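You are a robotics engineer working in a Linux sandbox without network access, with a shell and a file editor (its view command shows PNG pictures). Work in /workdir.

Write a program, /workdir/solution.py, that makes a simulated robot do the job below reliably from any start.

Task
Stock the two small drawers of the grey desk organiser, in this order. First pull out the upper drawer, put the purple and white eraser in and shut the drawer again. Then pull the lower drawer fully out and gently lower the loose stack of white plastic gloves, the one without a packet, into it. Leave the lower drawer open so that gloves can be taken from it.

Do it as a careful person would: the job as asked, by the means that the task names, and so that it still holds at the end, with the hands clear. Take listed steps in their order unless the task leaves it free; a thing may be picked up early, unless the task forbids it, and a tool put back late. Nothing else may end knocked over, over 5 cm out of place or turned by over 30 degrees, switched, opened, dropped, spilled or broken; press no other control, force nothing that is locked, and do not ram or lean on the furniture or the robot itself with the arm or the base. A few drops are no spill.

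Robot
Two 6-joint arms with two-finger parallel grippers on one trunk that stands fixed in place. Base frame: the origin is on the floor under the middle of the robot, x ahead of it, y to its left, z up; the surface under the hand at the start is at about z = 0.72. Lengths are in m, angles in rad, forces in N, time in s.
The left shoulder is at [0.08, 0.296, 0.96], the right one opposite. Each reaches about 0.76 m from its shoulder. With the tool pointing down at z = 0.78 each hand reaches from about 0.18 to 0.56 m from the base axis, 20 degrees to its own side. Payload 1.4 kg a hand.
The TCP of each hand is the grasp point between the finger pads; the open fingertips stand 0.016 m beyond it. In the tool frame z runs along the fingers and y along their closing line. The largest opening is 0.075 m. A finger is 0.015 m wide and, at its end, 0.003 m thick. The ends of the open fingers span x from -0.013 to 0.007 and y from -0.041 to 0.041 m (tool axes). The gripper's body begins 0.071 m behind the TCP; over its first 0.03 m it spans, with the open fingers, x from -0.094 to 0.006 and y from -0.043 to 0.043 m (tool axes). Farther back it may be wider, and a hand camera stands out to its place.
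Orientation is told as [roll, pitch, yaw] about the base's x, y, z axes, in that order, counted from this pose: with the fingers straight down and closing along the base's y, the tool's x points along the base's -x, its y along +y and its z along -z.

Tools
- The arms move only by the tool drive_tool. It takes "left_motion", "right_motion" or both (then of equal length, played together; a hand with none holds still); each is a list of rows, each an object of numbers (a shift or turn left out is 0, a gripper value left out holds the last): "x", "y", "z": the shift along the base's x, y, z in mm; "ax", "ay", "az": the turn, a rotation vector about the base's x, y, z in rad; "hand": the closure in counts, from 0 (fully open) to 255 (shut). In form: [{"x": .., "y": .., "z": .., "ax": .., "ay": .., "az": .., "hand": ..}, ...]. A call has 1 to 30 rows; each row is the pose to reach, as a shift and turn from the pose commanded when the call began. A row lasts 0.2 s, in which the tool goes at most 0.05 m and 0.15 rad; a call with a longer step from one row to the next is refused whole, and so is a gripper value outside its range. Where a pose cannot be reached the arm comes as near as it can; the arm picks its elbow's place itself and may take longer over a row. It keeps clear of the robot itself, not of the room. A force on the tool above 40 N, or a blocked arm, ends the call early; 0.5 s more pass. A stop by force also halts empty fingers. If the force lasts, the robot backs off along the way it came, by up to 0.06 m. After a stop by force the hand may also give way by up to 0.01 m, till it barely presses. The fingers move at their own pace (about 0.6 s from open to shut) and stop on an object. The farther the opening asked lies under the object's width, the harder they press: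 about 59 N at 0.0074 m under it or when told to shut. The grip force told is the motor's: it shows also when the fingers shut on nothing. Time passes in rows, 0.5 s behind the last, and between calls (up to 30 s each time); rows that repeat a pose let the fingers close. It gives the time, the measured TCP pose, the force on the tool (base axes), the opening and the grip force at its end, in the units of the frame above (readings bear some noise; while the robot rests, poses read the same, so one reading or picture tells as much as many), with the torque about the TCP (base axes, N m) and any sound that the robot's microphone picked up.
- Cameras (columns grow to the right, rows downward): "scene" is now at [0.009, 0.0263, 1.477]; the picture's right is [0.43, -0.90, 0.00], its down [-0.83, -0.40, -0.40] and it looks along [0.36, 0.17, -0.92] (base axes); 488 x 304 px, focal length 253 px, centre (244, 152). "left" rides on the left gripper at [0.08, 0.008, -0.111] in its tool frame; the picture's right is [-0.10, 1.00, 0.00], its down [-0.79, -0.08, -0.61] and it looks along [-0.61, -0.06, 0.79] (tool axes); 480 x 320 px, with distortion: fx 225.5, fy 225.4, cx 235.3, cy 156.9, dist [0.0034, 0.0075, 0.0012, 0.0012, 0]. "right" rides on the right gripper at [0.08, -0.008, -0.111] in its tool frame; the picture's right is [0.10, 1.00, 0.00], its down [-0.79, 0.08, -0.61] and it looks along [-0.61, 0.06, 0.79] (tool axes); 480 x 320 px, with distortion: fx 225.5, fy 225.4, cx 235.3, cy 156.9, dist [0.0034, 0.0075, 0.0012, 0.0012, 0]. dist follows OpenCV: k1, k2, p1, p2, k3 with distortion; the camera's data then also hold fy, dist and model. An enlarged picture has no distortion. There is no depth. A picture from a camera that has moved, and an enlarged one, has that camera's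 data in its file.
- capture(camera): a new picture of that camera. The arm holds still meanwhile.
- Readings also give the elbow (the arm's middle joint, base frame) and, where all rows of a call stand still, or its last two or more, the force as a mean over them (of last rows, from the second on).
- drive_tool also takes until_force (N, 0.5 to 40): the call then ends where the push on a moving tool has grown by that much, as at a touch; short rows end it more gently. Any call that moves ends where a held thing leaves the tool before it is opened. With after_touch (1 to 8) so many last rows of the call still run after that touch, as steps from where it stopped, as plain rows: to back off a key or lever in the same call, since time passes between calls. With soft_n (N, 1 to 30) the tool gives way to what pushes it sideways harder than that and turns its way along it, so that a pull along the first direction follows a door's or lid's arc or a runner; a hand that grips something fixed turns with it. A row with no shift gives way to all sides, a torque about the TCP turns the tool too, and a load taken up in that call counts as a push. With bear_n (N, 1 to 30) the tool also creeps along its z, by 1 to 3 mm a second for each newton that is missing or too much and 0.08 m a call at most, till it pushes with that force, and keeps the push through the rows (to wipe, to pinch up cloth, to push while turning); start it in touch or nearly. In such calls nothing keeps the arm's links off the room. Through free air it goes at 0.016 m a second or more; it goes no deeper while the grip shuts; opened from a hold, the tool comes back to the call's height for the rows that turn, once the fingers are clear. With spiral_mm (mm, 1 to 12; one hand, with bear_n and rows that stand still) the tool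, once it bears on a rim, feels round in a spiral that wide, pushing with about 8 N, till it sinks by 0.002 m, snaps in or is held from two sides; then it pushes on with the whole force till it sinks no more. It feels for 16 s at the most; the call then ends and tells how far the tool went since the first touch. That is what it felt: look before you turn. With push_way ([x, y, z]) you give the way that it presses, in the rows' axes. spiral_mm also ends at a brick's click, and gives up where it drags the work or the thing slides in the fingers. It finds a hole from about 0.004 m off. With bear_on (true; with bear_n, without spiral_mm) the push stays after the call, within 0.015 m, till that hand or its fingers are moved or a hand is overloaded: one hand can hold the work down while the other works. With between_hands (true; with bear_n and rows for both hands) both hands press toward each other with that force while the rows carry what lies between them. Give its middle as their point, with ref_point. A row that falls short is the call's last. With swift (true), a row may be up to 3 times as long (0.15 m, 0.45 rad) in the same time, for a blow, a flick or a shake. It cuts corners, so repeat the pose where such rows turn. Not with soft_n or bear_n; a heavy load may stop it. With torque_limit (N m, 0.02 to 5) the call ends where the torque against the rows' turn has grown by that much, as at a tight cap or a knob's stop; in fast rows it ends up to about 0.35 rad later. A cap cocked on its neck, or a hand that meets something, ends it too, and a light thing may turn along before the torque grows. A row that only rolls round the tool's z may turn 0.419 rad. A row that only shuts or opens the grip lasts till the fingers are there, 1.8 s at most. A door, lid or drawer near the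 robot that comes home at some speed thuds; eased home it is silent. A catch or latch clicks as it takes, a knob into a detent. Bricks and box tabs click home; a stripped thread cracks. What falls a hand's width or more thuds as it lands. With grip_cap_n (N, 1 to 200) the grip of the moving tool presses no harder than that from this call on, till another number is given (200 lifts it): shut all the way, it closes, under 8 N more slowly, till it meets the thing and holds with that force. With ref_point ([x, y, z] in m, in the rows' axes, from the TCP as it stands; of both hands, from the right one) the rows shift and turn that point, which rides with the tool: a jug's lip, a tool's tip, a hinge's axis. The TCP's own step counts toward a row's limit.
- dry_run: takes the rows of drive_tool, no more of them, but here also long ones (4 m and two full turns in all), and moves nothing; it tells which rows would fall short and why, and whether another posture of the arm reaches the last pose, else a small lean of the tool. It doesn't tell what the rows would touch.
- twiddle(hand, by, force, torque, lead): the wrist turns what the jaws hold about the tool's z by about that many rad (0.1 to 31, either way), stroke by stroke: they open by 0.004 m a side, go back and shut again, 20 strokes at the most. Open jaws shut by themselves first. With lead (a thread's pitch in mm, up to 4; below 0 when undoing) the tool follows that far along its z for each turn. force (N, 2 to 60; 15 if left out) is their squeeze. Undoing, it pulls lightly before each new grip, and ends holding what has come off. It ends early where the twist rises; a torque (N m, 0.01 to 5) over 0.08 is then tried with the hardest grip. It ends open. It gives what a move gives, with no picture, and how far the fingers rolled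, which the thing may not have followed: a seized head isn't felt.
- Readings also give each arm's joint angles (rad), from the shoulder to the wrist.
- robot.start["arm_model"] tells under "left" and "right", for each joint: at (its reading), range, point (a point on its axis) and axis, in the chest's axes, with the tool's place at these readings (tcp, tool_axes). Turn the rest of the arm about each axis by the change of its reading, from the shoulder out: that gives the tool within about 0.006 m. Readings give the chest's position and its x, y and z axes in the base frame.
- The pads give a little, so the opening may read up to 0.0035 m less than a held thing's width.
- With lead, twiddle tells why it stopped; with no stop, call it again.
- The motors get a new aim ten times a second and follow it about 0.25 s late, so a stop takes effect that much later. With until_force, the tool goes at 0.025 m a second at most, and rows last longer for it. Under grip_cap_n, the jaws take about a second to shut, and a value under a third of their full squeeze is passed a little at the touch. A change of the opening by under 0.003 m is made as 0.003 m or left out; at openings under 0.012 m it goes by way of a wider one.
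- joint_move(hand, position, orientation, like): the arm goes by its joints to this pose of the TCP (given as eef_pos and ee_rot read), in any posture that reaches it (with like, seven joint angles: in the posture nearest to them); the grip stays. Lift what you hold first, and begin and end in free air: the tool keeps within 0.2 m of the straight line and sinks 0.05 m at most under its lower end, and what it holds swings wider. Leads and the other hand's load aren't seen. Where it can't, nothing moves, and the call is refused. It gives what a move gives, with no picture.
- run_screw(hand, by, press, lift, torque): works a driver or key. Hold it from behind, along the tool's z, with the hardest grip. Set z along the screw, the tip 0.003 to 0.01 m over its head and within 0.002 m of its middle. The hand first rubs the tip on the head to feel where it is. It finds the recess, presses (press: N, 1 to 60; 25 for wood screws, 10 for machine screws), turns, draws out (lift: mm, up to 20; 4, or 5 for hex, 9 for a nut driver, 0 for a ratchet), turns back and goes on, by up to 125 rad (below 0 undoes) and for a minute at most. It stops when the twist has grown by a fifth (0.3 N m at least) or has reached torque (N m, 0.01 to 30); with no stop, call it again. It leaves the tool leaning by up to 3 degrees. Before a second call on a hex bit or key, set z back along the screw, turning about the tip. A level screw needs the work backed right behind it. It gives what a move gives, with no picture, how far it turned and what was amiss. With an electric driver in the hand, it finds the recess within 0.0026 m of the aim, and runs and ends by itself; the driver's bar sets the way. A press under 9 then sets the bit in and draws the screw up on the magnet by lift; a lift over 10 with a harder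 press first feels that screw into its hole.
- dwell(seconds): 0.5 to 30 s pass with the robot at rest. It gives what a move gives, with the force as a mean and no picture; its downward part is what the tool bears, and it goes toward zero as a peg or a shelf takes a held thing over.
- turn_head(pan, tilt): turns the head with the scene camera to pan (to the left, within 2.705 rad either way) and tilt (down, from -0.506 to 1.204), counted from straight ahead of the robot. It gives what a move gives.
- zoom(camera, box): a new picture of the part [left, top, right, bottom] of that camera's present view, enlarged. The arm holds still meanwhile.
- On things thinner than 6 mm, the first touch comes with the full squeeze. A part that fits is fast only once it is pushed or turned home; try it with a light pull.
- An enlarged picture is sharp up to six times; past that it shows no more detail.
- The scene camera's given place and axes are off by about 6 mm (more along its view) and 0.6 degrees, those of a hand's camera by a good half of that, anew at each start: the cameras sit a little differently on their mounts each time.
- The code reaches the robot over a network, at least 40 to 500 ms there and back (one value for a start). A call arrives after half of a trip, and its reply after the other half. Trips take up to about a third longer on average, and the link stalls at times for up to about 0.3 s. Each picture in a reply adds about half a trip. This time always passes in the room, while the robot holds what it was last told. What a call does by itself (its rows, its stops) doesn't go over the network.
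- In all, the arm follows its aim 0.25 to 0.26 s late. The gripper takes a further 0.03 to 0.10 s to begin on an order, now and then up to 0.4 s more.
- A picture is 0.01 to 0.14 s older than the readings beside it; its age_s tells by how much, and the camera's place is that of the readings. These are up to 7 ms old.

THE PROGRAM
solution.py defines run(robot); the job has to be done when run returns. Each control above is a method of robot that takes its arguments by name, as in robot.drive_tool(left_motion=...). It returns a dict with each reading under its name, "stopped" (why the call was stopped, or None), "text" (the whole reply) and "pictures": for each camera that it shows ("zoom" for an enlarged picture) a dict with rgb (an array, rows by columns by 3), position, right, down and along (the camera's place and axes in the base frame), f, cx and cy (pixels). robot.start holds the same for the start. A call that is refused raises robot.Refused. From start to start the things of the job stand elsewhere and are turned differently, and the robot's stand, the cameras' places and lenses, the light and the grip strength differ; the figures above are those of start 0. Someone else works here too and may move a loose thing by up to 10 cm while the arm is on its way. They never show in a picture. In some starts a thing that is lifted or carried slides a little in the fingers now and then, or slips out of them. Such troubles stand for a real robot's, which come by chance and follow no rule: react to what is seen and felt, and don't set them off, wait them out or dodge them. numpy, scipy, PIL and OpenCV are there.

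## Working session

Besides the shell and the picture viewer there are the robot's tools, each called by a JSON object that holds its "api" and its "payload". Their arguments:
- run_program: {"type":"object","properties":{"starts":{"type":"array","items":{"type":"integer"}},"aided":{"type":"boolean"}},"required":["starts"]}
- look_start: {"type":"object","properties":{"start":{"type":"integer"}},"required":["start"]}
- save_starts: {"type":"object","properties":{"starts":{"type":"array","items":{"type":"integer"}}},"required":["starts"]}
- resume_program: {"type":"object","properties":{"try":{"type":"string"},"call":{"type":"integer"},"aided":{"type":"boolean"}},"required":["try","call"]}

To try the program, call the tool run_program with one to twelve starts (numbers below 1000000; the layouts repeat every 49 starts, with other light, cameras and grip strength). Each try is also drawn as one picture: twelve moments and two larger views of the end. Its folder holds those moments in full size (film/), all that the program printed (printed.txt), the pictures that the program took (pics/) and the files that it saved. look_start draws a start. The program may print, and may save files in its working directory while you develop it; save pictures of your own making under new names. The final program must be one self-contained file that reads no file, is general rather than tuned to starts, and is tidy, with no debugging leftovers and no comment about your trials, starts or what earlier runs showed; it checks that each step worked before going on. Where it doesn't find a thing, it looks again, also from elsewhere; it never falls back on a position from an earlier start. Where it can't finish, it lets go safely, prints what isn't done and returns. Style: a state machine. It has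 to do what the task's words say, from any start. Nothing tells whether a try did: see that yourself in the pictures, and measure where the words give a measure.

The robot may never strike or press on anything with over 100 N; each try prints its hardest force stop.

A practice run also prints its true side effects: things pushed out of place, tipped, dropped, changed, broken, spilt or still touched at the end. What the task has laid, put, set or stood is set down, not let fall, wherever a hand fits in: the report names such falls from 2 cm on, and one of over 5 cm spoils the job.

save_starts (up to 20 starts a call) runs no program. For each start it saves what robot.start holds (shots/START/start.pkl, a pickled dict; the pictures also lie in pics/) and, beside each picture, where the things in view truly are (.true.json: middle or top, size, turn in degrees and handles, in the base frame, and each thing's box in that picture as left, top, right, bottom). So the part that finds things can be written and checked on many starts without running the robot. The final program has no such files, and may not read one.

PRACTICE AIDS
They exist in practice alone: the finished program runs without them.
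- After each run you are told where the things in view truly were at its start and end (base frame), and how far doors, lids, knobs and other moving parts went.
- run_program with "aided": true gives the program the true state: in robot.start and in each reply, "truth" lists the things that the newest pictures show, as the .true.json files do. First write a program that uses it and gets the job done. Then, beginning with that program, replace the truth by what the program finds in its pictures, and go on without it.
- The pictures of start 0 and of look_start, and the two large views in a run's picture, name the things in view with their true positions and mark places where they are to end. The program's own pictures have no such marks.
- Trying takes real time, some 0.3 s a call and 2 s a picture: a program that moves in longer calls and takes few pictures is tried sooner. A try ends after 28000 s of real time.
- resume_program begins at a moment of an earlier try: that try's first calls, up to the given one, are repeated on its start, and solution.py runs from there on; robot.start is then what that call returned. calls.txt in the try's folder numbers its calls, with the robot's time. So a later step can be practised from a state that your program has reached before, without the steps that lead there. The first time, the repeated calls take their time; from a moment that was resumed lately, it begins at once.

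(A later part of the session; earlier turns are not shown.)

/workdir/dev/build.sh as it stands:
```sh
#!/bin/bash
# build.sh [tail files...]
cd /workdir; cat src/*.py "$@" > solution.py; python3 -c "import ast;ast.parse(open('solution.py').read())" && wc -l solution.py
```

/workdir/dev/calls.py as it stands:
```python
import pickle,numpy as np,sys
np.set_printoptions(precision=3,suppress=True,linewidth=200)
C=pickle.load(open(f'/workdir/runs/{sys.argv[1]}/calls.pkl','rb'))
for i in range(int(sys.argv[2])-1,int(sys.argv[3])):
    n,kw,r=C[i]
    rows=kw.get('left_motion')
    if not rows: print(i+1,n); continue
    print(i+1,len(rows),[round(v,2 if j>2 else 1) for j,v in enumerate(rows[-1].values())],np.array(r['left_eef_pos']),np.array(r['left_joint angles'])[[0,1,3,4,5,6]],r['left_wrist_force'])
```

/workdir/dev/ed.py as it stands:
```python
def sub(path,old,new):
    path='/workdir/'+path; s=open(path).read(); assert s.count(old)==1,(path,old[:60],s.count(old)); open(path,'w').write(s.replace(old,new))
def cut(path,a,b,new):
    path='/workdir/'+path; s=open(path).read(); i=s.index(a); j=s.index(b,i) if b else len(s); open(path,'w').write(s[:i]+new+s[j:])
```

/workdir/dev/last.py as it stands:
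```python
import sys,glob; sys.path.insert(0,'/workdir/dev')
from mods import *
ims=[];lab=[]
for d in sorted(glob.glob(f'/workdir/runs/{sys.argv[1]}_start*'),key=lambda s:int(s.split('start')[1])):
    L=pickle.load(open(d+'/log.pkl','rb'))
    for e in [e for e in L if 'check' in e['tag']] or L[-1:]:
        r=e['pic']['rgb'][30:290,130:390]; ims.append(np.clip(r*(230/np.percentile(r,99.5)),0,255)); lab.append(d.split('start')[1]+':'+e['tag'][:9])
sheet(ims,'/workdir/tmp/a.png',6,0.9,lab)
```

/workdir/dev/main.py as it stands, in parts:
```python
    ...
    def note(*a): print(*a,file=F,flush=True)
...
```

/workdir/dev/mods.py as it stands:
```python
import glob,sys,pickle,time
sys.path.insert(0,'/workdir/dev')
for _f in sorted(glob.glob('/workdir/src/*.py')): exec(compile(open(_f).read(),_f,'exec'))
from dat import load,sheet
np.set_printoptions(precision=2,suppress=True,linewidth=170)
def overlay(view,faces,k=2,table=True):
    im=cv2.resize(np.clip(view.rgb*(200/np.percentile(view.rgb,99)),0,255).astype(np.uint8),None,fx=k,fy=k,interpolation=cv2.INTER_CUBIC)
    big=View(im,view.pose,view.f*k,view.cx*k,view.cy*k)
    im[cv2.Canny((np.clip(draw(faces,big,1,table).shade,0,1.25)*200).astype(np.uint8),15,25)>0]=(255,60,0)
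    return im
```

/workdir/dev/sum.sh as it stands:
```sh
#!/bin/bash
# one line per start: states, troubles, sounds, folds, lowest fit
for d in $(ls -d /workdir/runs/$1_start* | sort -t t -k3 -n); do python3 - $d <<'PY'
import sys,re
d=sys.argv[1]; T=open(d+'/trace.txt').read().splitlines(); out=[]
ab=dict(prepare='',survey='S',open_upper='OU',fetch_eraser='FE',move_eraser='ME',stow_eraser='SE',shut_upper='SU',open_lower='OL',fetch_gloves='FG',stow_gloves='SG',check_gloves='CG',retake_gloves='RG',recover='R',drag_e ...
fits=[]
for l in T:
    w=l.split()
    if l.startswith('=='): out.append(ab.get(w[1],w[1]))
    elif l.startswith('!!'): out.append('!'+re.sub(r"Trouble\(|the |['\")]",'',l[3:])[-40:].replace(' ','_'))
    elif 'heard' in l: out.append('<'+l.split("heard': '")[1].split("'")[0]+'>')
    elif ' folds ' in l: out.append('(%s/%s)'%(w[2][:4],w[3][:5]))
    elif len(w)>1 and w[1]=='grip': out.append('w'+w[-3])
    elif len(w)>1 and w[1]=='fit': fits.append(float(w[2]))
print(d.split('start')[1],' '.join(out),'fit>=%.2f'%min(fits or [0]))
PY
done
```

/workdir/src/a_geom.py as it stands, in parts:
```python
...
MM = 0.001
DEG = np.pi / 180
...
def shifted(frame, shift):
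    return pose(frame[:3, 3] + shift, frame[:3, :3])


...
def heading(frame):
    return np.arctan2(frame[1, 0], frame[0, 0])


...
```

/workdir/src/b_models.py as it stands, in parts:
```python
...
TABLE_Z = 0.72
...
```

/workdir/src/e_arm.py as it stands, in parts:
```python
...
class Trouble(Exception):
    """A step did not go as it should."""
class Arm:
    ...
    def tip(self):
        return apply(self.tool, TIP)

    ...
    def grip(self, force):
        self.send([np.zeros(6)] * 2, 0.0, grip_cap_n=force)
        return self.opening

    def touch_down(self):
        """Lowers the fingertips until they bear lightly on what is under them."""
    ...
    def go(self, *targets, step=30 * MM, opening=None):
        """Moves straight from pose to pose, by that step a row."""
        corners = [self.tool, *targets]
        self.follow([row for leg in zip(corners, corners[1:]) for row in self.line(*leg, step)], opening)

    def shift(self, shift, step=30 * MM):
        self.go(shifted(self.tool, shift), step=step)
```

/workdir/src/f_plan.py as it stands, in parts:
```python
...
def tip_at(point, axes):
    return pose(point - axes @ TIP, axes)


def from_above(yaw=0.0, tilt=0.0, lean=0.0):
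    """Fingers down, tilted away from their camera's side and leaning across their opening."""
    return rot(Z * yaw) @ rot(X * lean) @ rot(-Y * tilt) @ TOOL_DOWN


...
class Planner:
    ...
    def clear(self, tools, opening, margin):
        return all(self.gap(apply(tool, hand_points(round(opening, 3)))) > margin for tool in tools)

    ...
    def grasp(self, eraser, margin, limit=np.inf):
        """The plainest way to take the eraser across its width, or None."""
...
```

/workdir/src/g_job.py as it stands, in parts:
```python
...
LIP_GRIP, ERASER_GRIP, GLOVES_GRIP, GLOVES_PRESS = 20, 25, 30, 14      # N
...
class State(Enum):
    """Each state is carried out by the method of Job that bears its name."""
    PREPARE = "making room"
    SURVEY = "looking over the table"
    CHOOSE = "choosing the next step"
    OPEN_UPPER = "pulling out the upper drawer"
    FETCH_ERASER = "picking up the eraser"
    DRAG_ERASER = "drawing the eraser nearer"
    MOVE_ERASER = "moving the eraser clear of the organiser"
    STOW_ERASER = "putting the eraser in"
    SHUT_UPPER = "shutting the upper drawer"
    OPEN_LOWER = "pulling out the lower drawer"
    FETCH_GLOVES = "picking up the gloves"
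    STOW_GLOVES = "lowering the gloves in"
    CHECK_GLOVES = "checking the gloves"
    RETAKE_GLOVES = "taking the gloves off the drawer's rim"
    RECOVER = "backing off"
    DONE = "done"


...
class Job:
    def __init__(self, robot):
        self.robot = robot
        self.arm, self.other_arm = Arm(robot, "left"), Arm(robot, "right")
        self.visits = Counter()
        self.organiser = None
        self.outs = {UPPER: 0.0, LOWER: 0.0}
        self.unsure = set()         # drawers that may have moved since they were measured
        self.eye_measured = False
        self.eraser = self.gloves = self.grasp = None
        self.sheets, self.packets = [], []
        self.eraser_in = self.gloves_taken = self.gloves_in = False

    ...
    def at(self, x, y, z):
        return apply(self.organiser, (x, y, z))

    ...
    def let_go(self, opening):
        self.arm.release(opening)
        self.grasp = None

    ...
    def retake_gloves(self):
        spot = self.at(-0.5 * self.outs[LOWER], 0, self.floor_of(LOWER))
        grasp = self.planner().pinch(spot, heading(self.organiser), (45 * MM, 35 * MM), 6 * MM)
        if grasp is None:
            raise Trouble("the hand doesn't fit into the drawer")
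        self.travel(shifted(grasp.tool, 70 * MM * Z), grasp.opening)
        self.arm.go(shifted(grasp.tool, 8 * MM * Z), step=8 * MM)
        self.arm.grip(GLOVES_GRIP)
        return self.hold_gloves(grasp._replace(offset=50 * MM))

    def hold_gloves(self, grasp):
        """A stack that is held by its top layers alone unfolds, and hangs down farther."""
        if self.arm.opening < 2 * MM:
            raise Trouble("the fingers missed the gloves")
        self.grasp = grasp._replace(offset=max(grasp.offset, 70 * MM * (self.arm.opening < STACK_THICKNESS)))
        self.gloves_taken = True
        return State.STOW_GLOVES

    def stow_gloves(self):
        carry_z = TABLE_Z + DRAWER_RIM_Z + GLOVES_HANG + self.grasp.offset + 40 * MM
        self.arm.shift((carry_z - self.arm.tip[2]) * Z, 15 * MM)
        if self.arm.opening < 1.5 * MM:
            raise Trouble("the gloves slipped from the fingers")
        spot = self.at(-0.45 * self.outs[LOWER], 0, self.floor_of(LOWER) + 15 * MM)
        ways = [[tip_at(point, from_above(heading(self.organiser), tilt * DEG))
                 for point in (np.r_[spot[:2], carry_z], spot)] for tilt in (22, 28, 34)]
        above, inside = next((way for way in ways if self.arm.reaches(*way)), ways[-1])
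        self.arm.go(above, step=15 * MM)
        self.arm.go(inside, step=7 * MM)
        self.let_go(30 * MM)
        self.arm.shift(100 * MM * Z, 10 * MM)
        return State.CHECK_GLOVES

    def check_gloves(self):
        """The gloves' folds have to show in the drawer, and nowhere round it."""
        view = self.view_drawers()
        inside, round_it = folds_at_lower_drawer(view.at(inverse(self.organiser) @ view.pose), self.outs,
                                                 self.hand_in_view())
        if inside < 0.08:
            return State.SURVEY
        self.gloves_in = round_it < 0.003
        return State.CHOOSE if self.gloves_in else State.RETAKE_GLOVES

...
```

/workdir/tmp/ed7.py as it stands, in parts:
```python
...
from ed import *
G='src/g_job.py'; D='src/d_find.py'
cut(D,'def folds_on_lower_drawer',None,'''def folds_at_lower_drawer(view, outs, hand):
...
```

```bash
cd /workdir && dev/sum.sh 025; grep -v "sheets\|gloves\| fit " runs/025_start107/trace.txt | head -24 | cut -c1-130; grep -v "sheets\|gloves\| fit " runs/025_start105/trace.txt | sed -n 8,28p | cut -c1-150
```

```text
96  S OU w3.0 FE FE w21.3 SE SU OL w4.2 FG w10.3 SG CG (0.22/0.000) fit>=0.59
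97  S OU w3.3 FE w21.3 SE SU <thud> OL w4.2 FG w9.0 SG CG (0.27/0.000) fit>=0.58
98  S OU w3.2 FE w21.2 SE SU OL w3.6 FG w10.0 SG CG (0.30/0.001) fit>=0.56
99  S OU w3.5 FE FE w21.2 SE SU <thud> OL w3.5 FG w12.2 SG CG (0.31/0.000) fit>=0.54
100  S OU w3.2 FE w21.2 SE SU <thud> OL w3.5 FG w11.3 SG CG (0.21/0.000) fit>=0.59
101  S OU w2.9 FE w21.3 SE SU OL w3.5 FG w9.9 SG CG (0.27/0.000) fit>=0.58
102  S OU w3.2 FE w21.2 SE SU OL w4.0 FG w10.4 SG CG (0.25/0.000) fit>=0.56
103  S OU w3.1 FE w21.3 SE SU <thud> OL w4.2 FG w10.4 SG CG (0.24/0.000) fit>=0.58
104  S OU w3.2 FE w21.5 SE SU OL w3.3 FG w9.2 SG CG (0.28/0.000) fit>=0.57
105  S OU w2.9 FE w21.2 SE <thud> !tool;_commanded_pose_is_now_measured_one R S FE w21.4 SE SU OL w4.6 FG w9.6 SG CG (0.31/0.000) fit>=0.54
107  S FE DE !eraser_is_no_longer_where_it_was R S OU w3.4 FE w22.0 SE SU OL w4.2 FG w11.0 SG CG (0.27/0.000) fit>=0.60
126  S FE w21.3 ME S OU w3.3 FE w21.3 SE SU OL w3.9 FG w9.6 SG CG (0.32/0.000) fit>=0.53
== prepare call 0 t 0.0
== survey call 1 t 3.4
5 erasers [([69, 109, 0], 119, 22, 'mis 0.6')]
6 erasers [([68, 109, 0], 118, 22, 'mis 0.5')]
== fetch_eraser call 9 t 18.9
== drag_eraser call 9 t 18.9
11 erasers [([72, 104, 0], 119, 22, 'mis 0.3')]
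13 erasers []
!! Trouble('the eraser is no longer where it was')
== recover call 13 t 31.7
15 release [ 80.1 102.3  40.7] -> [ 80.2 102.3  40.4] w 33.8 tilt 33
== survey call 16 t 37.5
21 erasers [([-5, 172, 0], 118, 22, 'mis 0.4')]
22 erasers [([-4, 172, 0], 120, 22, 'mis 0.4')]
== open_upper call 22 t 47.4
30 grip [-5.3 -0.5 97. ] -> [ -1.1  -2.  101.3] w 3.4 tilt 63
36 release [-146.6   -2.8  100.6] -> [-148.2   -3.3  100.4] w 15.2 tilt 64
== fetch_eraser call 38 t 87.5
42 erasers [([-12, 170, 0], 121, 22, 'mis 0.5')]
44 erasers [([-13, 168, 0], 120, 22, 'mis 0.4')]
46 touch_down [-14.2 168.2   9.8] -> [-14.2 168.    8.3] w 37.2 tilt 22
47 grip [-14.2 168.    8.3] -> [ -9.2 167.2   7.6] w 22.0 tilt 24
== stow_eraser call 48 t 114.0
53 release [-76.6   0.3  65.8] -> [-78.4   0.5  62.7] w 33.4 tilt 21
== fetch_eraser call 24 t 44.6
28 erasers [([50, 308, 0], 173, 22, 'mis 0.3')]
30 erasers [([51, 304, 0], 173, 22, 'mis 0.3')]
32 touch_down [ 52.1 303.3   8.3] -> [ 51.9 303.    7.8] w 43.6 tilt 30
33 grip [ 51.9 303.    7.8] -> [ 57.  305.8   7.8] w 21.2 tilt 30
== stow_eraser call 34 t 67.1
  call 35 drive_tool stopped in row 9 (left hand): the held thing left the tool; the commanded pose is now the measured one {'heard': 'thud'}
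!! Trouble('stopped in row 9 (left hand): the held thing left the tool; the commanded pose is now the measured one')
== recover call 35 t 69.7
37 release [ 52.6 303.4 143.6] -> [ 52.8 303.5 143.4] w 34.0 tilt 29
== survey call 37 t 71.9
41 erasers [([40, 267, 0], 146, 22, 'mis 1.0')]
42 erasers [([39, 268, 0], 142, 22, 'mis 0.7')]
== fetch_eraser call 42 t 77.1
44 erasers [([40, 264, 0], 140, 22, 'mis 0.3')]
46 erasers [([39, 265, 0], 141, 22, 'mis 0.3')]
48 touch_down [ 39.3 266.    9.3] -> [ 38.9 266.    7.1] w 43.0 tilt 29
49 grip [ 38.9 266.    7.1] -> [ 44.2 268.4   6.9] w 21.4 tilt 30
== stow_eraser call 50 t 94.8
56 release [-77.7  -1.6  68.6] -> [-77.5  -1.4  68.6] w 34.0 tilt 22
58 erasers [([-77, 0, 59], -180, 22, 'mis 0.3'), ([-43, -3, 0], -178, 22, 'mis 2.9')]
```

```bash
cd /workdir && python3 - <<'E'
import sys; sys.path.insert(0,'dev')
from ed import *
sub('src/g_job.py','self.eraser_in = self.gloves_taken = self.gloves_in = False','self.eraser_in = self.gloves_taken = self.gloves_lowered = self.gloves_in = False')
sub('src/g_job.py','''        self.gloves_taken = True
''','''        self.gloves_taken, self.gloves_lowered = True, False
''')
sub('src/g_job.py','''        self.let_go(30 * MM)
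        self.arm.shift(100''','''        self.let_go(30 * MM)
        self.gloves_lowered = True
        self.arm.shift(100''')
sub('src/g_job.py','''        """The gloves' folds have to show in the drawer, and nowhere round it."""''','''        """The gloves' folds have to show in the drawer and nowhere round it; fallen ones are laid in anew."""''')
sub('src/g_job.py','self.gloves_in = round_it < 0.003','self.gloves_in = self.gloves_lowered and round_it < 0.003')
sub('src/g_job.py','''"taking the gloves off the drawer's rim"''','''"taking the gloves up again"''')
E
cat > dev/tw2.py <<'E'
def tweak(job,robot,note):
    import os
    k=int(os.getcwd().split('start')[-1])%6
    job.eraser_in=True
    sg=job.stow_gloves; first=[1]
    def stow():
        if not first: return sg()
        first.clear(); note('== forced',k)
        a=job.arm; a.shift((TABLE_Z+.2-a.tip[2])*Z,15*MM)
        x,y,z=[(-65,0,200),(-70,-45,200),(-65,0,130),(-65,30,30),(-100,-110,200),(-65,0,60)][k]
        ax=from_above(heading(job.organiser),22*DEG)
        a.go(tip_at(job.at(x*MM,y*MM,.2),ax),step=15*MM); a.go(tip_at(job.at(x*MM,y*MM,z*MM),ax),step=8*MM)
        job.let_go(30*MM)
        raise Trouble('forced')
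    job.stow_gloves=stow
E
dev/build.sh dev/rec.py dev/tw2.py dev/main.py
```

```text
1727 solution.py
```

{"api": "run_program", "payload": {"starts": [30,31,32,33,34,35], "aided": true}}

```text
start 30: the program ran to its end; ended at 135 s after 56 calls; force stops 0; side effects: none; picture: runs/026_start30/film.png
truly, at the start (base frame, m): upper organiser drawer middle [0.695, 0.138, 0.789], slid to 0.0 (shut 0.0, open 0.145); eraser middle [0.512, 0.282, 0.726], turned -9.0 degrees; lower organiser drawer middle [0.695, 0.138, 0.739], slid to 0.0 (shut 0.0, open 0.145); loose stack of plastic gloves middle [0.453, -0.071, 0.723], its own corners [[0.386, -0.128, 0.722], [0.518, -0.131, 0.723], [0.509, 0.009, 0.723], [0.378, -0.011, 0.722]], 100% lying open
truly, at the end (base frame, m): upper organiser drawer middle [0.69, 0.139, 0.789], slid to 0.0 (shut 0.0, open 0.145); eraser middle [0.512, 0.282, 0.726], turned -9.0 degrees; lower organiser drawer middle [0.547, 0.14, 0.739], slid to 0.1427 (shut 0.0, open 0.145); loose stack of plastic gloves middle [0.54, 0.141, 0.742], its own corners [[0.476, 0.11, 0.737], [0.596, 0.095, 0.736], [0.599, 0.184, 0.731], [0.48, 0.16, 0.731]], 75% lying open; lower drawer top [0.548, 0.14, 0.728], turned -90.0 degrees; packet of large gloves middle [0.561, 0.542, 0.723], its own corners [[0.448, 0.449, 0.721], [0.563, 0.455, 0.72], [0.563, 0.63, 0.72], [0.449, 0.634, 0.726]], 75% lying open
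truly, parts that move: upper organiser drawer slides from 0 (shut) to 145 (open) mm: 0 at the start, 0 to 0.1 on the way, 0 at the end; lower organiser drawer slides from 0 (shut) to 145 (open) mm: 0 at the start, 0 to 145 on the way, 142.7 at the end
Trouble while lowering the gloves in: forced.
Done: the eraser is in the shut upper drawer and the gloves are in the open lower one.

start 31: the program ran to its end; ended at 199 s after 82 calls; force stops 0; side effects: none; picture: runs/026_start31/film.png
truly, at the start (base frame, m): upper organiser drawer middle [0.745, 0.238, 0.789], slid to 0.0 (shut 0.0, open 0.145); eraser middle [0.402, 0.445, 0.726], turned -69.0 degrees; lower organiser drawer middle [0.745, 0.238, 0.739], slid to 0.0 (shut 0.0, open 0.145); loose stack of plastic gloves middle [0.503, 0.029, 0.723], its own corners [[0.436, -0.028, 0.722], [0.569, -0.03, 0.723], [0.559, 0.109, 0.723], [0.428, 0.089, 0.722]], 100% lying open; lower drawer top [0.746, 0.238, 0.728], turned -90.0 degrees; pen middle [0.688, -0.365, 0.725], turned -84.0 degrees; pen middle [0.718, -0.36, 0.725], turned -94.0 degrees; marker pen middle [0.753, -0.37, 0.729], turned -87.0 degrees; glue stick middle [0.8, -0.322, 0.768], turned -70.0 degrees
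truly, at the end (base frame, m): upper organiser drawer middle [0.74, 0.239, 0.789], slid to -0.0 (shut 0.0, open 0.145); eraser middle [0.402, 0.445, 0.726], turned -69.0 degrees; lower organiser drawer middle [0.596, 0.24, 0.739], slid to 0.1443 (shut 0.0, open 0.145); loose stack of plastic gloves middle [0.594, 0.194, 0.749], its own corners [[0.518, 0.184, 0.73], [0.646, 0.175, 0.722], [0.64, 0.244, 0.731], [0.518, 0.233, 0.731]], 75% lying open; lower drawer top [0.597, 0.24, 0.728], turned -90.0 degrees
truly, parts that move: upper organiser drawer slides from 0 (shut) to 145 (open) mm: 0 at the start, 0 to 0 on the way, -0 at the end; lower organiser drawer slides from 0 (shut) to 145 (open) mm: 0 at the start, 0 to 145 on the way, 144.3 at the end
Trouble while lowering the gloves in: forced.
Trouble while taking the gloves up again: the fingers missed the gloves.
Trouble while taking the gloves up again: the fingers missed the gloves.
Trouble while taking the gloves up again: the fingers missed the gloves.
Trouble while taking the gloves up again: the fingers missed the gloves.
Not done: the gloves are not wholly in the lower drawer.

start 32: the program ran to its end; ended at 135 s after 57 calls; force stops 0; side effects: none; picture: runs/026_start32/film.png
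truly, at the start (base frame, m): upper organiser drawer middle [0.745, 0.188, 0.789], slid to 0.0 (shut 0.0, open 0.145); eraser middle [0.376, 0.251, 0.726], turned 28.0 degrees; lower organiser drawer middle [0.745, 0.188, 0.739], slid to 0.0 (shut 0.0, open 0.145); loose stack of plastic gloves middle [0.503, -0.021, 0.723], its own corners [[0.436, -0.078, 0.722], [0.569, -0.08, 0.723], [0.559, 0.059, 0.723], [0.428, 0.039, 0.722]], 100% lying open; pen middle [0.688, -0.415, 0.725], turned -84.0 degrees; pen middle [0.718, -0.41, 0.725], turned -94.0 degrees; marker pen middle [0.753, -0.42, 0.729], turned -87.0 degrees; glue stick middle [0.8, -0.372, 0.768], turned -70.0 degrees
truly, at the end (base frame, m): upper organiser drawer middle [0.741, 0.189, 0.789], slid to 0.0 (shut 0.0, open 0.145); eraser middle [0.376, 0.251, 0.726], turned 28.0 degrees; upper drawer top [0.742, 0.189, 0.778], turned -90.0 degrees; lower organiser drawer middle [0.596, 0.19, 0.739], slid to 0.145 (shut 0.0, open 0.145); loose stack of plastic gloves middle [0.592, 0.187, 0.741], its own corners [[0.553, 0.146, 0.731], [0.653, 0.146, 0.731], [0.641, 0.214, 0.731], [0.528, 0.235, 0.738]], 79% lying open; lower drawer top [0.597, 0.19, 0.728], turned -90.0 degrees
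truly, parts that move: upper organiser drawer slides from 0 (shut) to 145 (open) mm: 0 at the start, 0 to 0 on the way, 0 at the end; lower organiser drawer slides from 0 (shut) to 145 (open) mm: 0 at the start, 0 to 145 on the way, 145 at the end
Trouble while lowering the gloves in: forced.
Done: the eraser is in the shut upper drawer and the gloves are in the open lower one.

start 33: the program ran to its end; ended at 142 s after 58 calls; force stops 0; side effects: none; picture: runs/026_start33/film.png
truly, at the start (base frame, m): upper organiser drawer middle [0.745, 0.238, 0.789], slid to 0.0 (shut 0.0, open 0.145); eraser middle [0.309, 0.338, 0.726], turned 59.0 degrees; upper drawer top [0.746, 0.238, 0.778], turned -90.0 degrees; lower organiser drawer middle [0.745, 0.238, 0.739], slid to 0.0 (shut 0.0, open 0.145); loose stack of plastic gloves middle [0.503, 0.029, 0.723], its own corners [[0.436, -0.028, 0.722], [0.569, -0.03, 0.723], [0.559, 0.109, 0.723], [0.428, 0.089, 0.722]], 100% lying open; pen middle [0.688, -0.365, 0.725], turned -84.0 degrees; pen middle [0.718, -0.36, 0.725], turned -94.0 degrees; marker pen middle [0.753, -0.37, 0.729], turned -87.0 degrees; glue stick middle [0.8, -0.322, 0.768], turned -70.0 degrees
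truly, at the end (base frame, m): upper organiser drawer middle [0.738, 0.244, 0.789], slid to 0.0 (shut 0.0, open 0.145); eraser middle [0.309, 0.338, 0.726], turned 59.0 degrees; lower organiser drawer middle [0.595, 0.251, 0.739], slid to 0.1431 (shut 0.0, open 0.145); loose stack of plastic gloves middle [0.583, 0.253, 0.741], its own corners [[0.554, 0.28, 0.731], [0.632, 0.204, 0.739], [0.62, 0.282, 0.731], [0.565, 0.274, 0.733]], 73% lying open; lower drawer top [0.596, 0.251, 0.728], turned -92.0 degrees
truly, parts that move: upper organiser drawer slides from 0 (shut) to 145 (open) mm: 0 at the start, 0 to 0.2 on the way, 0 at the end; lower organiser drawer slides from 0 (shut) to 145 (open) mm: 0 at the start, 0 to 145 on the way, 143.1 at the end
Trouble while lowering the gloves in: forced.
Done: the eraser is in the shut upper drawer and the gloves are in the open lower one.

start 34: the program ran to its end; ended at 180 s after 64 calls; force stops 0; side effects: none; picture: runs/026_start34/film.png
truly, at the start (base frame, m): upper organiser drawer middle [0.645, 0.188, 0.789], slid to 0.0 (shut 0.0, open 0.145); eraser middle [0.227, 0.461, 0.726], turned -35.0 degrees; lower organiser drawer middle [0.645, 0.188, 0.739], slid to 0.0 (shut 0.0, open 0.145); loose stack of plastic gloves middle [0.403, -0.021, 0.723], its own corners [[0.336, -0.078, 0.722], [0.469, -0.08, 0.723], [0.459, 0.059, 0.723], [0.328, 0.039, 0.722]], 100% lying open; pen middle [0.588, -0.415, 0.725], turned -84.0 degrees; pen middle [0.618, -0.41, 0.725], turned -94.0 degrees; marker pen middle [0.653, -0.42, 0.729], turned -87.0 degrees; glue stick middle [0.7, -0.372, 0.768], turned -70.0 degrees; antiseptic tube middle [0.75, -0.455, 0.776], turned -120.0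 degrees; lid middle [0.81, -0.445, 0.81], turned -130.0 degrees
truly, at the end (base frame, m): upper organiser drawer middle [0.641, 0.188, 0.789], slid to 0.0 (shut 0.0, open 0.145); eraser middle [0.227, 0.461, 0.726], turned -35.0 degrees; lower organiser drawer middle [0.496, 0.187, 0.739], slid to 0.145 (shut 0.0, open 0.145); loose stack of plastic gloves middle [0.484, 0.187, 0.74], its own corners [[0.424, 0.142, 0.731], [0.523, 0.143, 0.731], [0.51, 0.226, 0.731], [0.419, 0.231, 0.731]], 77% lying open; lower drawer top [0.497, 0.187, 0.728], turned -90.0 degrees; packet of large gloves middle [0.511, 0.592, 0.723], its own corners [[0.397, 0.5, 0.721], [0.513, 0.505, 0.72], [0.513, 0.68, 0.72], [0.399, 0.684, 0.726]], 75% lying open
truly, parts that move: upper organiser drawer slides from 0 (shut) to 145 (open) mm: 0 at the start, 0 to 0 on the way, 0 at the end; lower organiser drawer slides from 0 (shut) to 145 (open) mm: 0 at the start, 0 to 145 on the way, 145 at the end
Trouble while lowering the gloves in: forced.
Done: the eraser is in the shut upper drawer and the gloves are in the open lower one.

start 35: the program ran to its end; ended at 143 s after 56 calls; force stops 0; side effects: none; picture: runs/026_start35/film.png
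truly, at the start (base frame, m): upper organiser drawer middle [0.695, 0.138, 0.789], slid to 0.0 (shut 0.0, open 0.145); eraser middle [0.407, 0.255, 0.726], turned -21.0 degrees; lower organiser drawer middle [0.695, 0.138, 0.739], slid to 0.0 (shut 0.0, open 0.145); loose stack of plastic gloves middle [0.453, -0.071, 0.723], its own corners [[0.386, -0.128, 0.722], [0.518, -0.131, 0.723], [0.509, 0.009, 0.723], [0.378, -0.011, 0.722]], 100% lying open
truly, at the end (base frame, m): upper organiser drawer middle [0.691, 0.141, 0.789], slid to 0.0 (shut 0.0, open 0.145); eraser middle [0.407, 0.255, 0.726], turned -21.0 degrees; lower organiser drawer middle [0.546, 0.143, 0.739], slid to 0.1448 (shut 0.0, open 0.145); loose stack of plastic gloves middle [0.548, 0.141, 0.74], its own corners [[0.489, 0.1, 0.732], [0.607, 0.097, 0.736], [0.578, 0.187, 0.771], [0.475, 0.186, 0.732]], 84% lying open; lower drawer top [0.547, 0.143, 0.728], turned -91.0 degrees
truly, parts that move: upper organiser drawer slides from 0 (shut) to 145 (open) mm: 0 at the start, 0 to 0.1 on the way, 0 at the end; lower organiser drawer slides from 0 (shut) to 145 (open) mm: 0 at the start, 0 to 145 on the way, 144.8 at the end
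Trouble while lowering the gloves in: forced.
Done: the eraser is in the shut upper drawer and the gloves are in the open lower one.
```

```bash
cd /workdir && dev/sum.sh 026; grep "grip\|folds" runs/026_start31/trace.txt | cut -c1-120; python3 dev/last.py 026
```

```text
30  S OL w4.1 FG w11.0 forced R CG (0.27/0.000) RG w5.9 SG CG (0.26/0.000) fit>=0.59
31  S OL w3.9 FG w9.7 forced R CG (0.18/0.051) RG w0.0 !fingers_missed_gloves R CG (0.14/0.043) RG w0.0 !fingers_missed_gloves R CG (0.14/0.039) RG w0.0 !fingers_missed_gloves R CG (0.14/0.042) RG w0.0 !fingers_missed_gloves R CG (0.14/0.042) fit>=0.56
32  S OL w3.2 FG w9.2 forced R CG (0.37/0.000) RG w7.2 SG CG (0.32/0.000) fit>=0.57
33  S OL w4.4 FG w9.1 forced R CG (0.29/0.014) RG w8.7 SG CG (0.26/0.001) fit>=0.57
34  S OL w4.0 FG w9.2 forced R CG (0.00/0.053) S FG w10.3 SG CG (0.42/0.001) fit>=0.56
35  S OL w3.8 FG w10.3 forced R CG (0.23/0.001) RG w5.3 SG CG (0.19/0.001) fit>=0.56
16 grip [-4.1  1.  46.8] -> [-1.5  1.1 50.2] w 3.9 tilt 64
35 grip [-145.9 -216.2    2.9] -> [-143.4 -216.5    2.9] w 9.7 tilt 23
44 folds 0.182 0.051
47 grip [-71.6  -1.4  20.7] -> [-72.2  -1.3  17.1] w 0.0 tilt 22
53 folds 0.143 0.043
56 grip [-72.1   0.1  18.6] -> [-71.5   0.4  17.6] w 0.0 tilt 22
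62 folds 0.147 0.039
65 grip [-71.7  -2.6  19.6] -> [-70.4  -2.8  17.5] w 0.0 tilt 22
71 folds 0.149 0.042
74 grip [-72.6   1.6  18.4] -> [-71.2   1.4  17.8] w 0.0 tilt 22
80 folds 0.142 0.042
```

View /workdir/tmp/a.png

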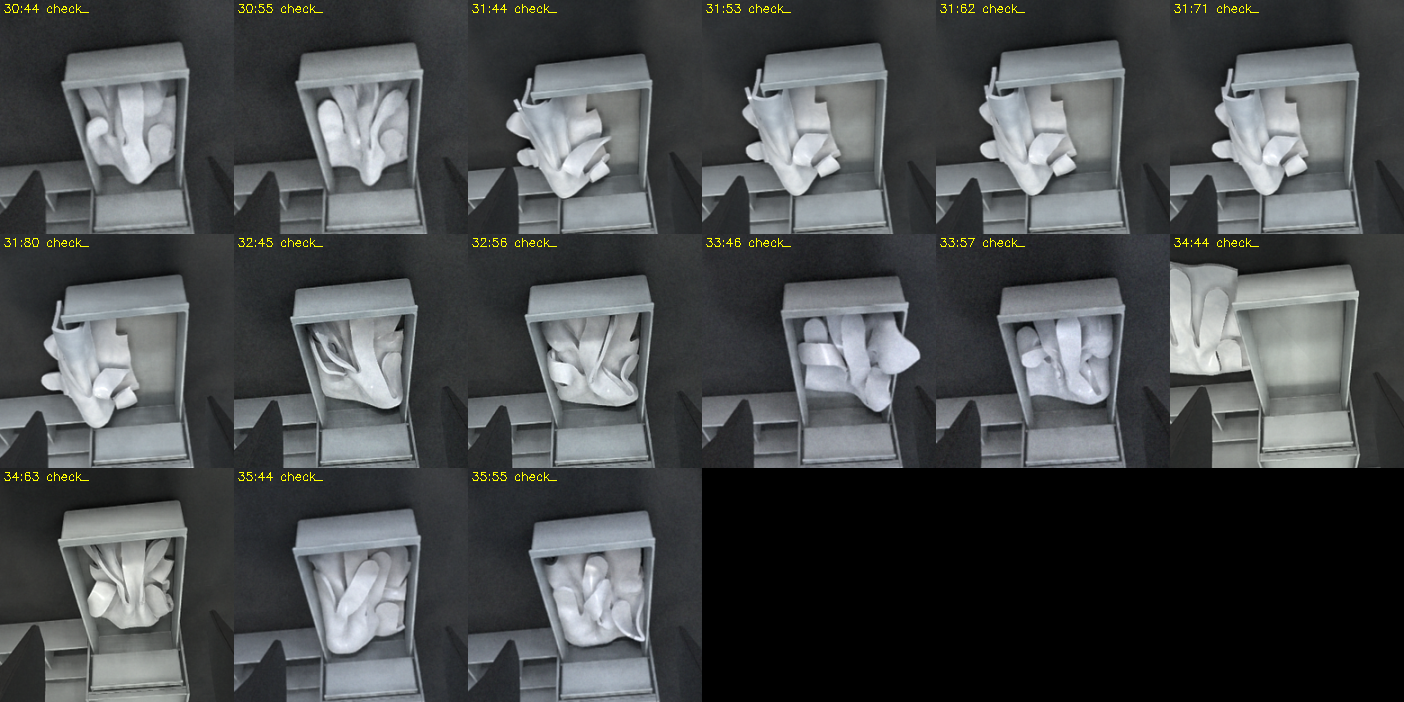

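```bash
cd /workdir && python3 - <<'E'
import sys; sys.path.insert(0,'dev')
from ed import *
sub('src/g_job.py','''        self.arm.go(shifted(grasp.tool, 8 * MM * Z), step=8 * MM)
        self.arm.grip(GLOVES_GRIP)
''','''        self.arm.go(shifted(grasp.tool, 10 * MM * Z), step=8 * MM)
        self.arm.touch_down()
        self.arm.grip(GLOVES_GRIP)
''')
sub('dev/tw2.py','[(-65,0,200),(-70,-45,200),(-65,0,130),(-65,30,30),(-100,-110,200),(-65,0,60)]','[(-65,0,200),(-70,-45,200),(-70,-55,200),(-65,30,30),(-70,-35,200),(-70,-65,200)]')
E
dev/build.sh dev/rec.py dev/tw2.py dev/main.py
```

```text
1728 solution.py
```

{"api": "run_program", "payload": {"starts": [30,31,32,33,34,35], "aided": true}}

```text
start 30: the program ran to its end; ended at 180 s after 76 calls; force stops 0; side effects: none; picture: runs/027_start30/film.png
truly, at the start (base frame, m): upper organiser drawer middle [0.695, 0.138, 0.789], slid to 0.0 (shut 0.0, open 0.145); eraser middle [0.512, 0.282, 0.726], turned -9.0 degrees; lower organiser drawer middle [0.695, 0.138, 0.739], slid to 0.0 (shut 0.0, open 0.145); loose stack of plastic gloves middle [0.453, -0.071, 0.723], its own corners [[0.386, -0.128, 0.722], [0.518, -0.131, 0.723], [0.509, 0.009, 0.723], [0.378, -0.011, 0.722]], 100% lying open
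truly, at the end (base frame, m): upper organiser drawer middle [0.688, 0.14, 0.789], slid to 0.0 (shut 0.0, open 0.145); eraser middle [0.512, 0.282, 0.726], turned -9.0 degrees; lower organiser drawer middle [0.543, 0.143, 0.739], slid to 0.1447 (shut 0.0, open 0.145); loose stack of plastic gloves middle [0.538, 0.142, 0.74], its own corners [[0.476, 0.1, 0.737], [0.591, 0.098, 0.736], [0.57, 0.187, 0.76], [0.469, 0.189, 0.732]], 80% lying open; lower drawer top [0.544, 0.143, 0.728], turned -91.0 degrees; packet of large gloves middle [0.561, 0.542, 0.723], its own corners [[0.448, 0.449, 0.721], [0.563, 0.455, 0.72], [0.563, 0.63, 0.72], [0.449, 0.634, 0.726]], 75% lying open
truly, parts that move: upper organiser drawer slides from 0 (shut) to 145 (open) mm: 0 at the start, 0 to 0.1 on the way, 0 at the end; lower organiser drawer slides from 0 (shut) to 145 (open) mm: 0 at the start, 0 to 145 on the way, 144.7 at the end
Trouble while lowering the gloves in: forced.
Trouble while lowering the gloves in: the arm fell short.
Done: the eraser is in the shut upper drawer and the gloves are in the open lower one.

start 31: the program ran to its end; ended at 194 s after 77 calls; force stops 0; side effects: none; picture: runs/027_start31/film.png
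truly, at the start (base frame, m): upper organiser drawer middle [0.745, 0.238, 0.789], slid to 0.0 (shut 0.0, open 0.145); eraser middle [0.402, 0.445, 0.726], turned -69.0 degrees; lower organiser drawer middle [0.745, 0.238, 0.739], slid to 0.0 (shut 0.0, open 0.145); loose stack of plastic gloves middle [0.503, 0.029, 0.723], its own corners [[0.436, -0.028, 0.722], [0.569, -0.03, 0.723], [0.559, 0.109, 0.723], [0.428, 0.089, 0.722]], 100% lying open; lower drawer top [0.746, 0.238, 0.728], turned -90.0 degrees; pen middle [0.688, -0.365, 0.725], turned -84.0 degrees; pen middle [0.718, -0.36, 0.725], turned -94.0 degrees; marker pen middle [0.753, -0.37, 0.729], turned -87.0 degrees; glue stick middle [0.8, -0.322, 0.768], turned -70.0 degrees
truly, at the end (base frame, m): upper organiser drawer middle [0.736, 0.241, 0.789], slid to 0.0 (shut 0.0, open 0.145); eraser middle [0.402, 0.445, 0.726], turned -69.0 degrees; lower organiser drawer middle [0.591, 0.243, 0.739], slid to 0.145 (shut 0.0, open 0.145); loose stack of plastic gloves middle [0.594, 0.232, 0.742], its own corners [[0.525, 0.239, 0.731], [0.649, 0.274, 0.733], [0.581, 0.202, 0.759], [0.519, 0.253, 0.731]], 64% lying open; lower drawer top [0.592, 0.243, 0.728], turned -91.0 degrees
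truly, parts that move: upper organiser drawer slides from 0 (shut) to 145 (open) mm: 0 at the start, 0 to 0.1 on the way, 0 at the end; lower organiser drawer slides from 0 (shut) to 145 (open) mm: 0 at the start, 0 to 145 on the way, 145 at the end
Trouble while lowering the gloves in: forced.
Trouble while lowering the gloves in: the arm fell short.
Done: the eraser is in the shut upper drawer and the gloves are in the open lower one.

start 32: the program ran to its end; ended at 192 s after 86 calls; force stops 0; side effects: none; picture: runs/027_start32/film.png
truly, at the start (base frame, m): upper organiser drawer middle [0.745, 0.188, 0.789], slid to 0.0 (shut 0.0, open 0.145); eraser middle [0.376, 0.251, 0.726], turned 28.0 degrees; lower organiser drawer middle [0.745, 0.188, 0.739], slid to 0.0 (shut 0.0, open 0.145); loose stack of plastic gloves middle [0.503, -0.021, 0.723], its own corners [[0.436, -0.078, 0.722], [0.569, -0.08, 0.723], [0.559, 0.059, 0.723], [0.428, 0.039, 0.722]], 100% lying open; pen middle [0.688, -0.415, 0.725], turned -84.0 degrees; pen middle [0.718, -0.41, 0.725], turned -94.0 degrees; marker pen middle [0.753, -0.42, 0.729], turned -87.0 degrees; glue stick middle [0.8, -0.372, 0.768], turned -70.0 degrees
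truly, at the end (base frame, m): upper organiser drawer middle [0.739, 0.189, 0.789], slid to -0.0 (shut 0.0, open 0.145); eraser middle [0.376, 0.251, 0.726], turned 28.0 degrees; lower organiser drawer middle [0.62, 0.19, 0.739], slid to 0.119 (shut 0.0, open 0.145); loose stack of plastic gloves middle [0.593, 0.137, 0.75], its own corners [[0.514, 0.132, 0.744], [0.636, 0.101, 0.722], [0.649, 0.187, 0.746], [0.545, 0.199, 0.731]], 76% lying open; lower drawer top [0.621, 0.19, 0.728], turned -90.0 degrees
truly, parts that move: upper organiser drawer slides from 0 (shut) to 145 (open) mm: 0 at the start, 0 to 0.1 on the way, -0 at the end; lower organiser drawer slides from 0 (shut) to 145 (open) mm: 0 at the start, 0 to 145 on the way, 119 at the end
Trouble while lowering the gloves in: forced.
Trouble while taking the gloves up again: the fingers missed the gloves.
Trouble while taking the gloves up again: the fingers missed the gloves.
Trouble while taking the gloves up again: the fingers missed the gloves.
Trouble while taking the gloves up again: the fingers missed the gloves.
Not done: the lower drawer is not fully out; the gloves are not wholly in the lower drawer.

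start 33: the program ran to its end; ended at 149 s after 60 calls; force stops 0; side effects: none; picture: runs/027_start33/film.png
truly, at the start (base frame, m): upper organiser drawer middle [0.745, 0.238, 0.789], slid to 0.0 (shut 0.0, open 0.145); eraser middle [0.309, 0.338, 0.726], turned 59.0 degrees; upper drawer top [0.746, 0.238, 0.778], turned -90.0 degrees; lower organiser drawer middle [0.745, 0.238, 0.739], slid to 0.0 (shut 0.0, open 0.145); loose stack of plastic gloves middle [0.503, 0.029, 0.723], its own corners [[0.436, -0.028, 0.722], [0.569, -0.03, 0.723], [0.559, 0.109, 0.723], [0.428, 0.089, 0.722]], 100% lying open; pen middle [0.688, -0.365, 0.725], turned -84.0 degrees; pen middle [0.718, -0.36, 0.725], turned -94.0 degrees; marker pen middle [0.753, -0.37, 0.729], turned -87.0 degrees; glue stick middle [0.8, -0.322, 0.768], turned -70.0 degrees
truly, at the end (base frame, m): upper organiser drawer middle [0.74, 0.244, 0.789], slid to 0.0 (shut 0.0, open 0.145); eraser middle [0.309, 0.338, 0.726], turned 59.0 degrees; lower organiser drawer middle [0.6, 0.25, 0.739], slid to 0.1398 (shut 0.0, open 0.145); loose stack of plastic gloves middle [0.598, 0.258, 0.741], its own corners [[0.527, 0.233, 0.731], [0.641, 0.204, 0.731], [0.628, 0.293, 0.773], [0.533, 0.265, 0.731]], 73% lying open; lower drawer top [0.601, 0.25, 0.728], turned -92.0 degrees
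truly, parts that move: upper organiser drawer slides from 0 (shut) to 145 (open) mm: 0 at the start, 0 to 0.1 on the way, 0 at the end; lower organiser drawer slides from 0 (shut) to 145 (open) mm: 0 at the start, 0 to 145 on the way, 139.8 at the end
Trouble while lowering the gloves in: forced.
Trouble while lowering the gloves in: the arm fell short.
Done: the eraser is in the shut upper drawer and the gloves are in the open lower one.

start 34: the program ran to its end; ended at 251 s after 87 calls; force stops 0; side effects: none; picture: runs/027_start34/film.png
truly, at the start (base frame, m): upper organiser drawer middle [0.645, 0.188, 0.789], slid to 0.0 (shut 0.0, open 0.145); eraser middle [0.227, 0.461, 0.726], turned -35.0 degrees; lower organiser drawer middle [0.645, 0.188, 0.739], slid to 0.0 (shut 0.0, open 0.145); loose stack of plastic gloves middle [0.403, -0.021, 0.723], its own corners [[0.336, -0.078, 0.722], [0.469, -0.08, 0.723], [0.459, 0.059, 0.723], [0.328, 0.039, 0.722]], 100% lying open; pen middle [0.588, -0.415, 0.725], turned -84.0 degrees; pen middle [0.618, -0.41, 0.725], turned -94.0 degrees; marker pen middle [0.653, -0.42, 0.729], turned -87.0 degrees; glue stick middle [0.7, -0.372, 0.768], turned -70.0 degrees; antiseptic tube middle [0.75, -0.455, 0.776], turned -120.0 degrees; lid middle [0.81, -0.445, 0.81], turned -130.0 degrees
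truly, at the end (base frame, m): upper organiser drawer middle [0.641, 0.189, 0.789], slid to 0.0 (shut 0.0, open 0.145); eraser middle [0.227, 0.461, 0.726], turned -35.0 degrees; lower organiser drawer middle [0.498, 0.189, 0.739], slid to 0.1434 (shut 0.0, open 0.145); loose stack of plastic gloves middle [0.483, 0.18, 0.741], its own corners [[0.414, 0.166, 0.752], [0.472, 0.234, 0.731], [0.523, 0.166, 0.778], [0.434, 0.213, 0.747]], 68% lying open; lower drawer top [0.499, 0.189, 0.728], turned -90.0 degrees; packet of large gloves middle [0.511, 0.592, 0.723], its own corners [[0.397, 0.5, 0.721], [0.513, 0.505, 0.72], [0.513, 0.68, 0.72], [0.399, 0.684, 0.726]], 75% lying open
truly, parts that move: upper organiser drawer slides from 0 (shut) to 145 (open) mm: 0 at the start, 0 to 0.2 on the way, 0 at the end; lower organiser drawer slides from 0 (shut) to 145 (open) mm: 0 at the start, 0 to 143.4 on the way, 143.4 at the end
Trouble while pulling out the lower drawer: stopped in row 12 (left hand): the held thing left the tool; the commanded pose is now the measured one.
Trouble while lowering the gloves in: forced.
Trouble while taking the gloves up again: the fingers missed the gloves.
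Trouble while pulling out the lower drawer: stopped in row 5 (left hand): the held thing left the tool; the commanded pose is now the measured one.
Done: the eraser is in the shut upper drawer and the gloves are in the open lower one.

start 35: the program ran to its end; ended at 154 s after 68 calls; force stops 0; side effects: none; picture: runs/027_start35/film.png
truly, at the start (base frame, m): upper organiser drawer middle [0.695, 0.138, 0.789], slid to 0.0 (shut 0.0, open 0.145); eraser middle [0.407, 0.255, 0.726], turned -21.0 degrees; lower organiser drawer middle [0.695, 0.138, 0.739], slid to 0.0 (shut 0.0, open 0.145); loose stack of plastic gloves middle [0.453, -0.071, 0.723], its own corners [[0.386, -0.128, 0.722], [0.518, -0.131, 0.723], [0.509, 0.009, 0.723], [0.378, -0.011, 0.722]], 100% lying open
truly, at the end (base frame, m): upper organiser drawer middle [0.692, 0.14, 0.789], slid to 0.0001 (shut 0.0, open 0.145); eraser middle [0.407, 0.255, 0.726], turned -21.0 degrees; lower organiser drawer middle [0.548, 0.142, 0.739], slid to 0.1447 (shut 0.0, open 0.145); loose stack of plastic gloves middle [0.544, 0.133, 0.747], its own corners [[0.491, 0.165, 0.731], [0.61, 0.146, 0.739], [0.558, 0.165, 0.755], [0.492, 0.175, 0.731]], 59% lying open; lower drawer top [0.549, 0.142, 0.728], turned -91.0 degrees
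truly, parts that move: upper organiser drawer slides from 0 (shut) to 145 (open) mm: 0 at the start, 0 to 0.1 on the way, 0.1 at the end; lower organiser drawer slides from 0 (shut) to 145 (open) mm: 0 at the start, 0 to 145 on the way, 144.7 at the end
Trouble while lowering the gloves in: forced.
Done: the eraser is in the shut upper drawer and the gloves are in the open lower one.
```

```bash
cd /workdir && dev/sum.sh 027; sed -n '/== retake/,$p' runs/027_start30/trace.txt | head -12 | cut -c1-130; python3 dev/calls.py 027_start30 44 54; python3 dev/last.py 027
```

```text
30  S OL w3.6 FG w9.2 forced R CG (0.30/0.000) RG w9.2 SG !arm_fell_short R SG CG (0.35/0.001) OL w3.8 fit>=0.57
31  S OL w3.9 FG w7.8 forced R CG (0.17/0.058) RG w2.0 SG !arm_fell_short R SG CG (0.33/0.000) OL w4.7 fit>=0.57
32  S OL w4.0 FG w9.2 forced R CG (0.15/0.046) RG w0.0 !fingers_missed_gloves R CG (0.15/0.045) RG w0.0 !fingers_missed_gloves R CG (0.12/0.052) RG w0.0 !fingers_missed_gloves R CG (0.12/0.058) RG w0.0 !fingers_missed_gloves R CG (0.15/0.061) fit>=0.51
33  S OL w4.2 FG w13.9 forced R CG (0.36/0.005) RG w5.5 SG !arm_fell_short R SG CG (0.25/0.001) fit>=0.58
34  S OL w3.8 !tool;_commanded_pose_is_now_measured_one R S FG w11.1 forced R CG (0.21/0.046) RG w1.9 !fingers_missed_gloves R CG (0.21/0.045) RG w2.5 SG CG (0.35/0.001) OL w3.2 !tool;_commanded_pose_is_now_measured_one R CG (0.33/0.000) fit>=0.54
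35  S OL w4.2 FG w8.7 forced R CG (0.00/0.057) S FG w9.5 SG CG (0.30/0.000) fit>=0.59
== retake_gloves call 44 t 97.4
47 touch_down [-70.9   1.3  22. ] -> [-64.3  -0.2  15.6] w 44.5 tilt 23
48 grip [-64.3  -0.2  15.6] -> [-58.1  -4.2  16.5] w 9.2 tilt 25
== stow_gloves call 48 t 108.6
!! Trouble('the arm fell short')
== recover call 49 t 112.9
== stow_gloves call 50 t 114.0
55 release [-65.1   1.7  22.4] -> [-66.1   1.5  20.4] w 29.9 tilt 28
== check_gloves call 56 t 129.6
58 fit 0.58 corr [1. 0. 1.] 0.2° tip [-188.7   -0.4  174.2] outs [  2.6 134.6] 0.0 0.1341 1.5s
58 folds 0.351 0.001
== open_lower call 58 t 131.8
44 zoom
45 9 [117.7, -2.6, -94.6, -0.01, -0.02, -0.0] [0.531 0.135 0.82 ] [0.346 0.82  1.314 0.642 1.684 0.326] [-5.8, 1.6, 1.0]
46 10 [-4.7, 3.0, -63.9, 0.01, 0.01, -0.01] [0.53  0.139 0.758] [0.339 0.918 1.398 0.463 1.679 0.312] [-0.1, -1.3, 1.7]
47 8 [0.0, 0.0, 0.0, 0.0, 0.0, 0.0] [0.536 0.138 0.752] [0.337 0.935 1.4   0.419 1.679 0.312] [-1.3, -0.2, 4.5]
48 2 [0.0, 0.0, 0.0, 0.0, 0.0, 0.0] [0.542 0.134 0.752] [0.339 0.939 1.396 0.393 1.67  0.312] [-0.8, -0.4, 3.8]
49 18 [7.2, -2.9, 238.2, -0.0, -0.01, 0.0] [0.532 0.138 0.975] [0.337 0.798 0.733 1.241 1.67  0.309] [-8.2, 4.2, -3.9]
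50 dwell
51 4 [0.1, -0.1, 11.8, -0.0, -0.0, 0.0] [0.534 0.137 0.986] [0.339 0.84  0.609 1.321 1.67  0.309] [-6.3, 3.3, -2.8]
52 6 [2.9, -0.2, 5.0, 0.01, -0.11, 0.02] [0.535 0.138 0.981] [0.351 0.709 0.878 1.117 1.721 0.318] [-0.1, 0.5, -0.8]
53 30 [-5.0, -0.3, -218.7, -0.0, 0.01, -0.02] [0.533 0.137 0.776] [0.354 0.82  1.532 0.323 1.719 0.314] [2.9, -1.2, 0.7]
54 4 [-0.6, 3.9, -21.4, 0.0, 0.01, 0.01] [0.534 0.139 0.757] [0.349 0.862 1.539 0.276 1.719 0.311] [-3.4, 0.6, 2.0]
```

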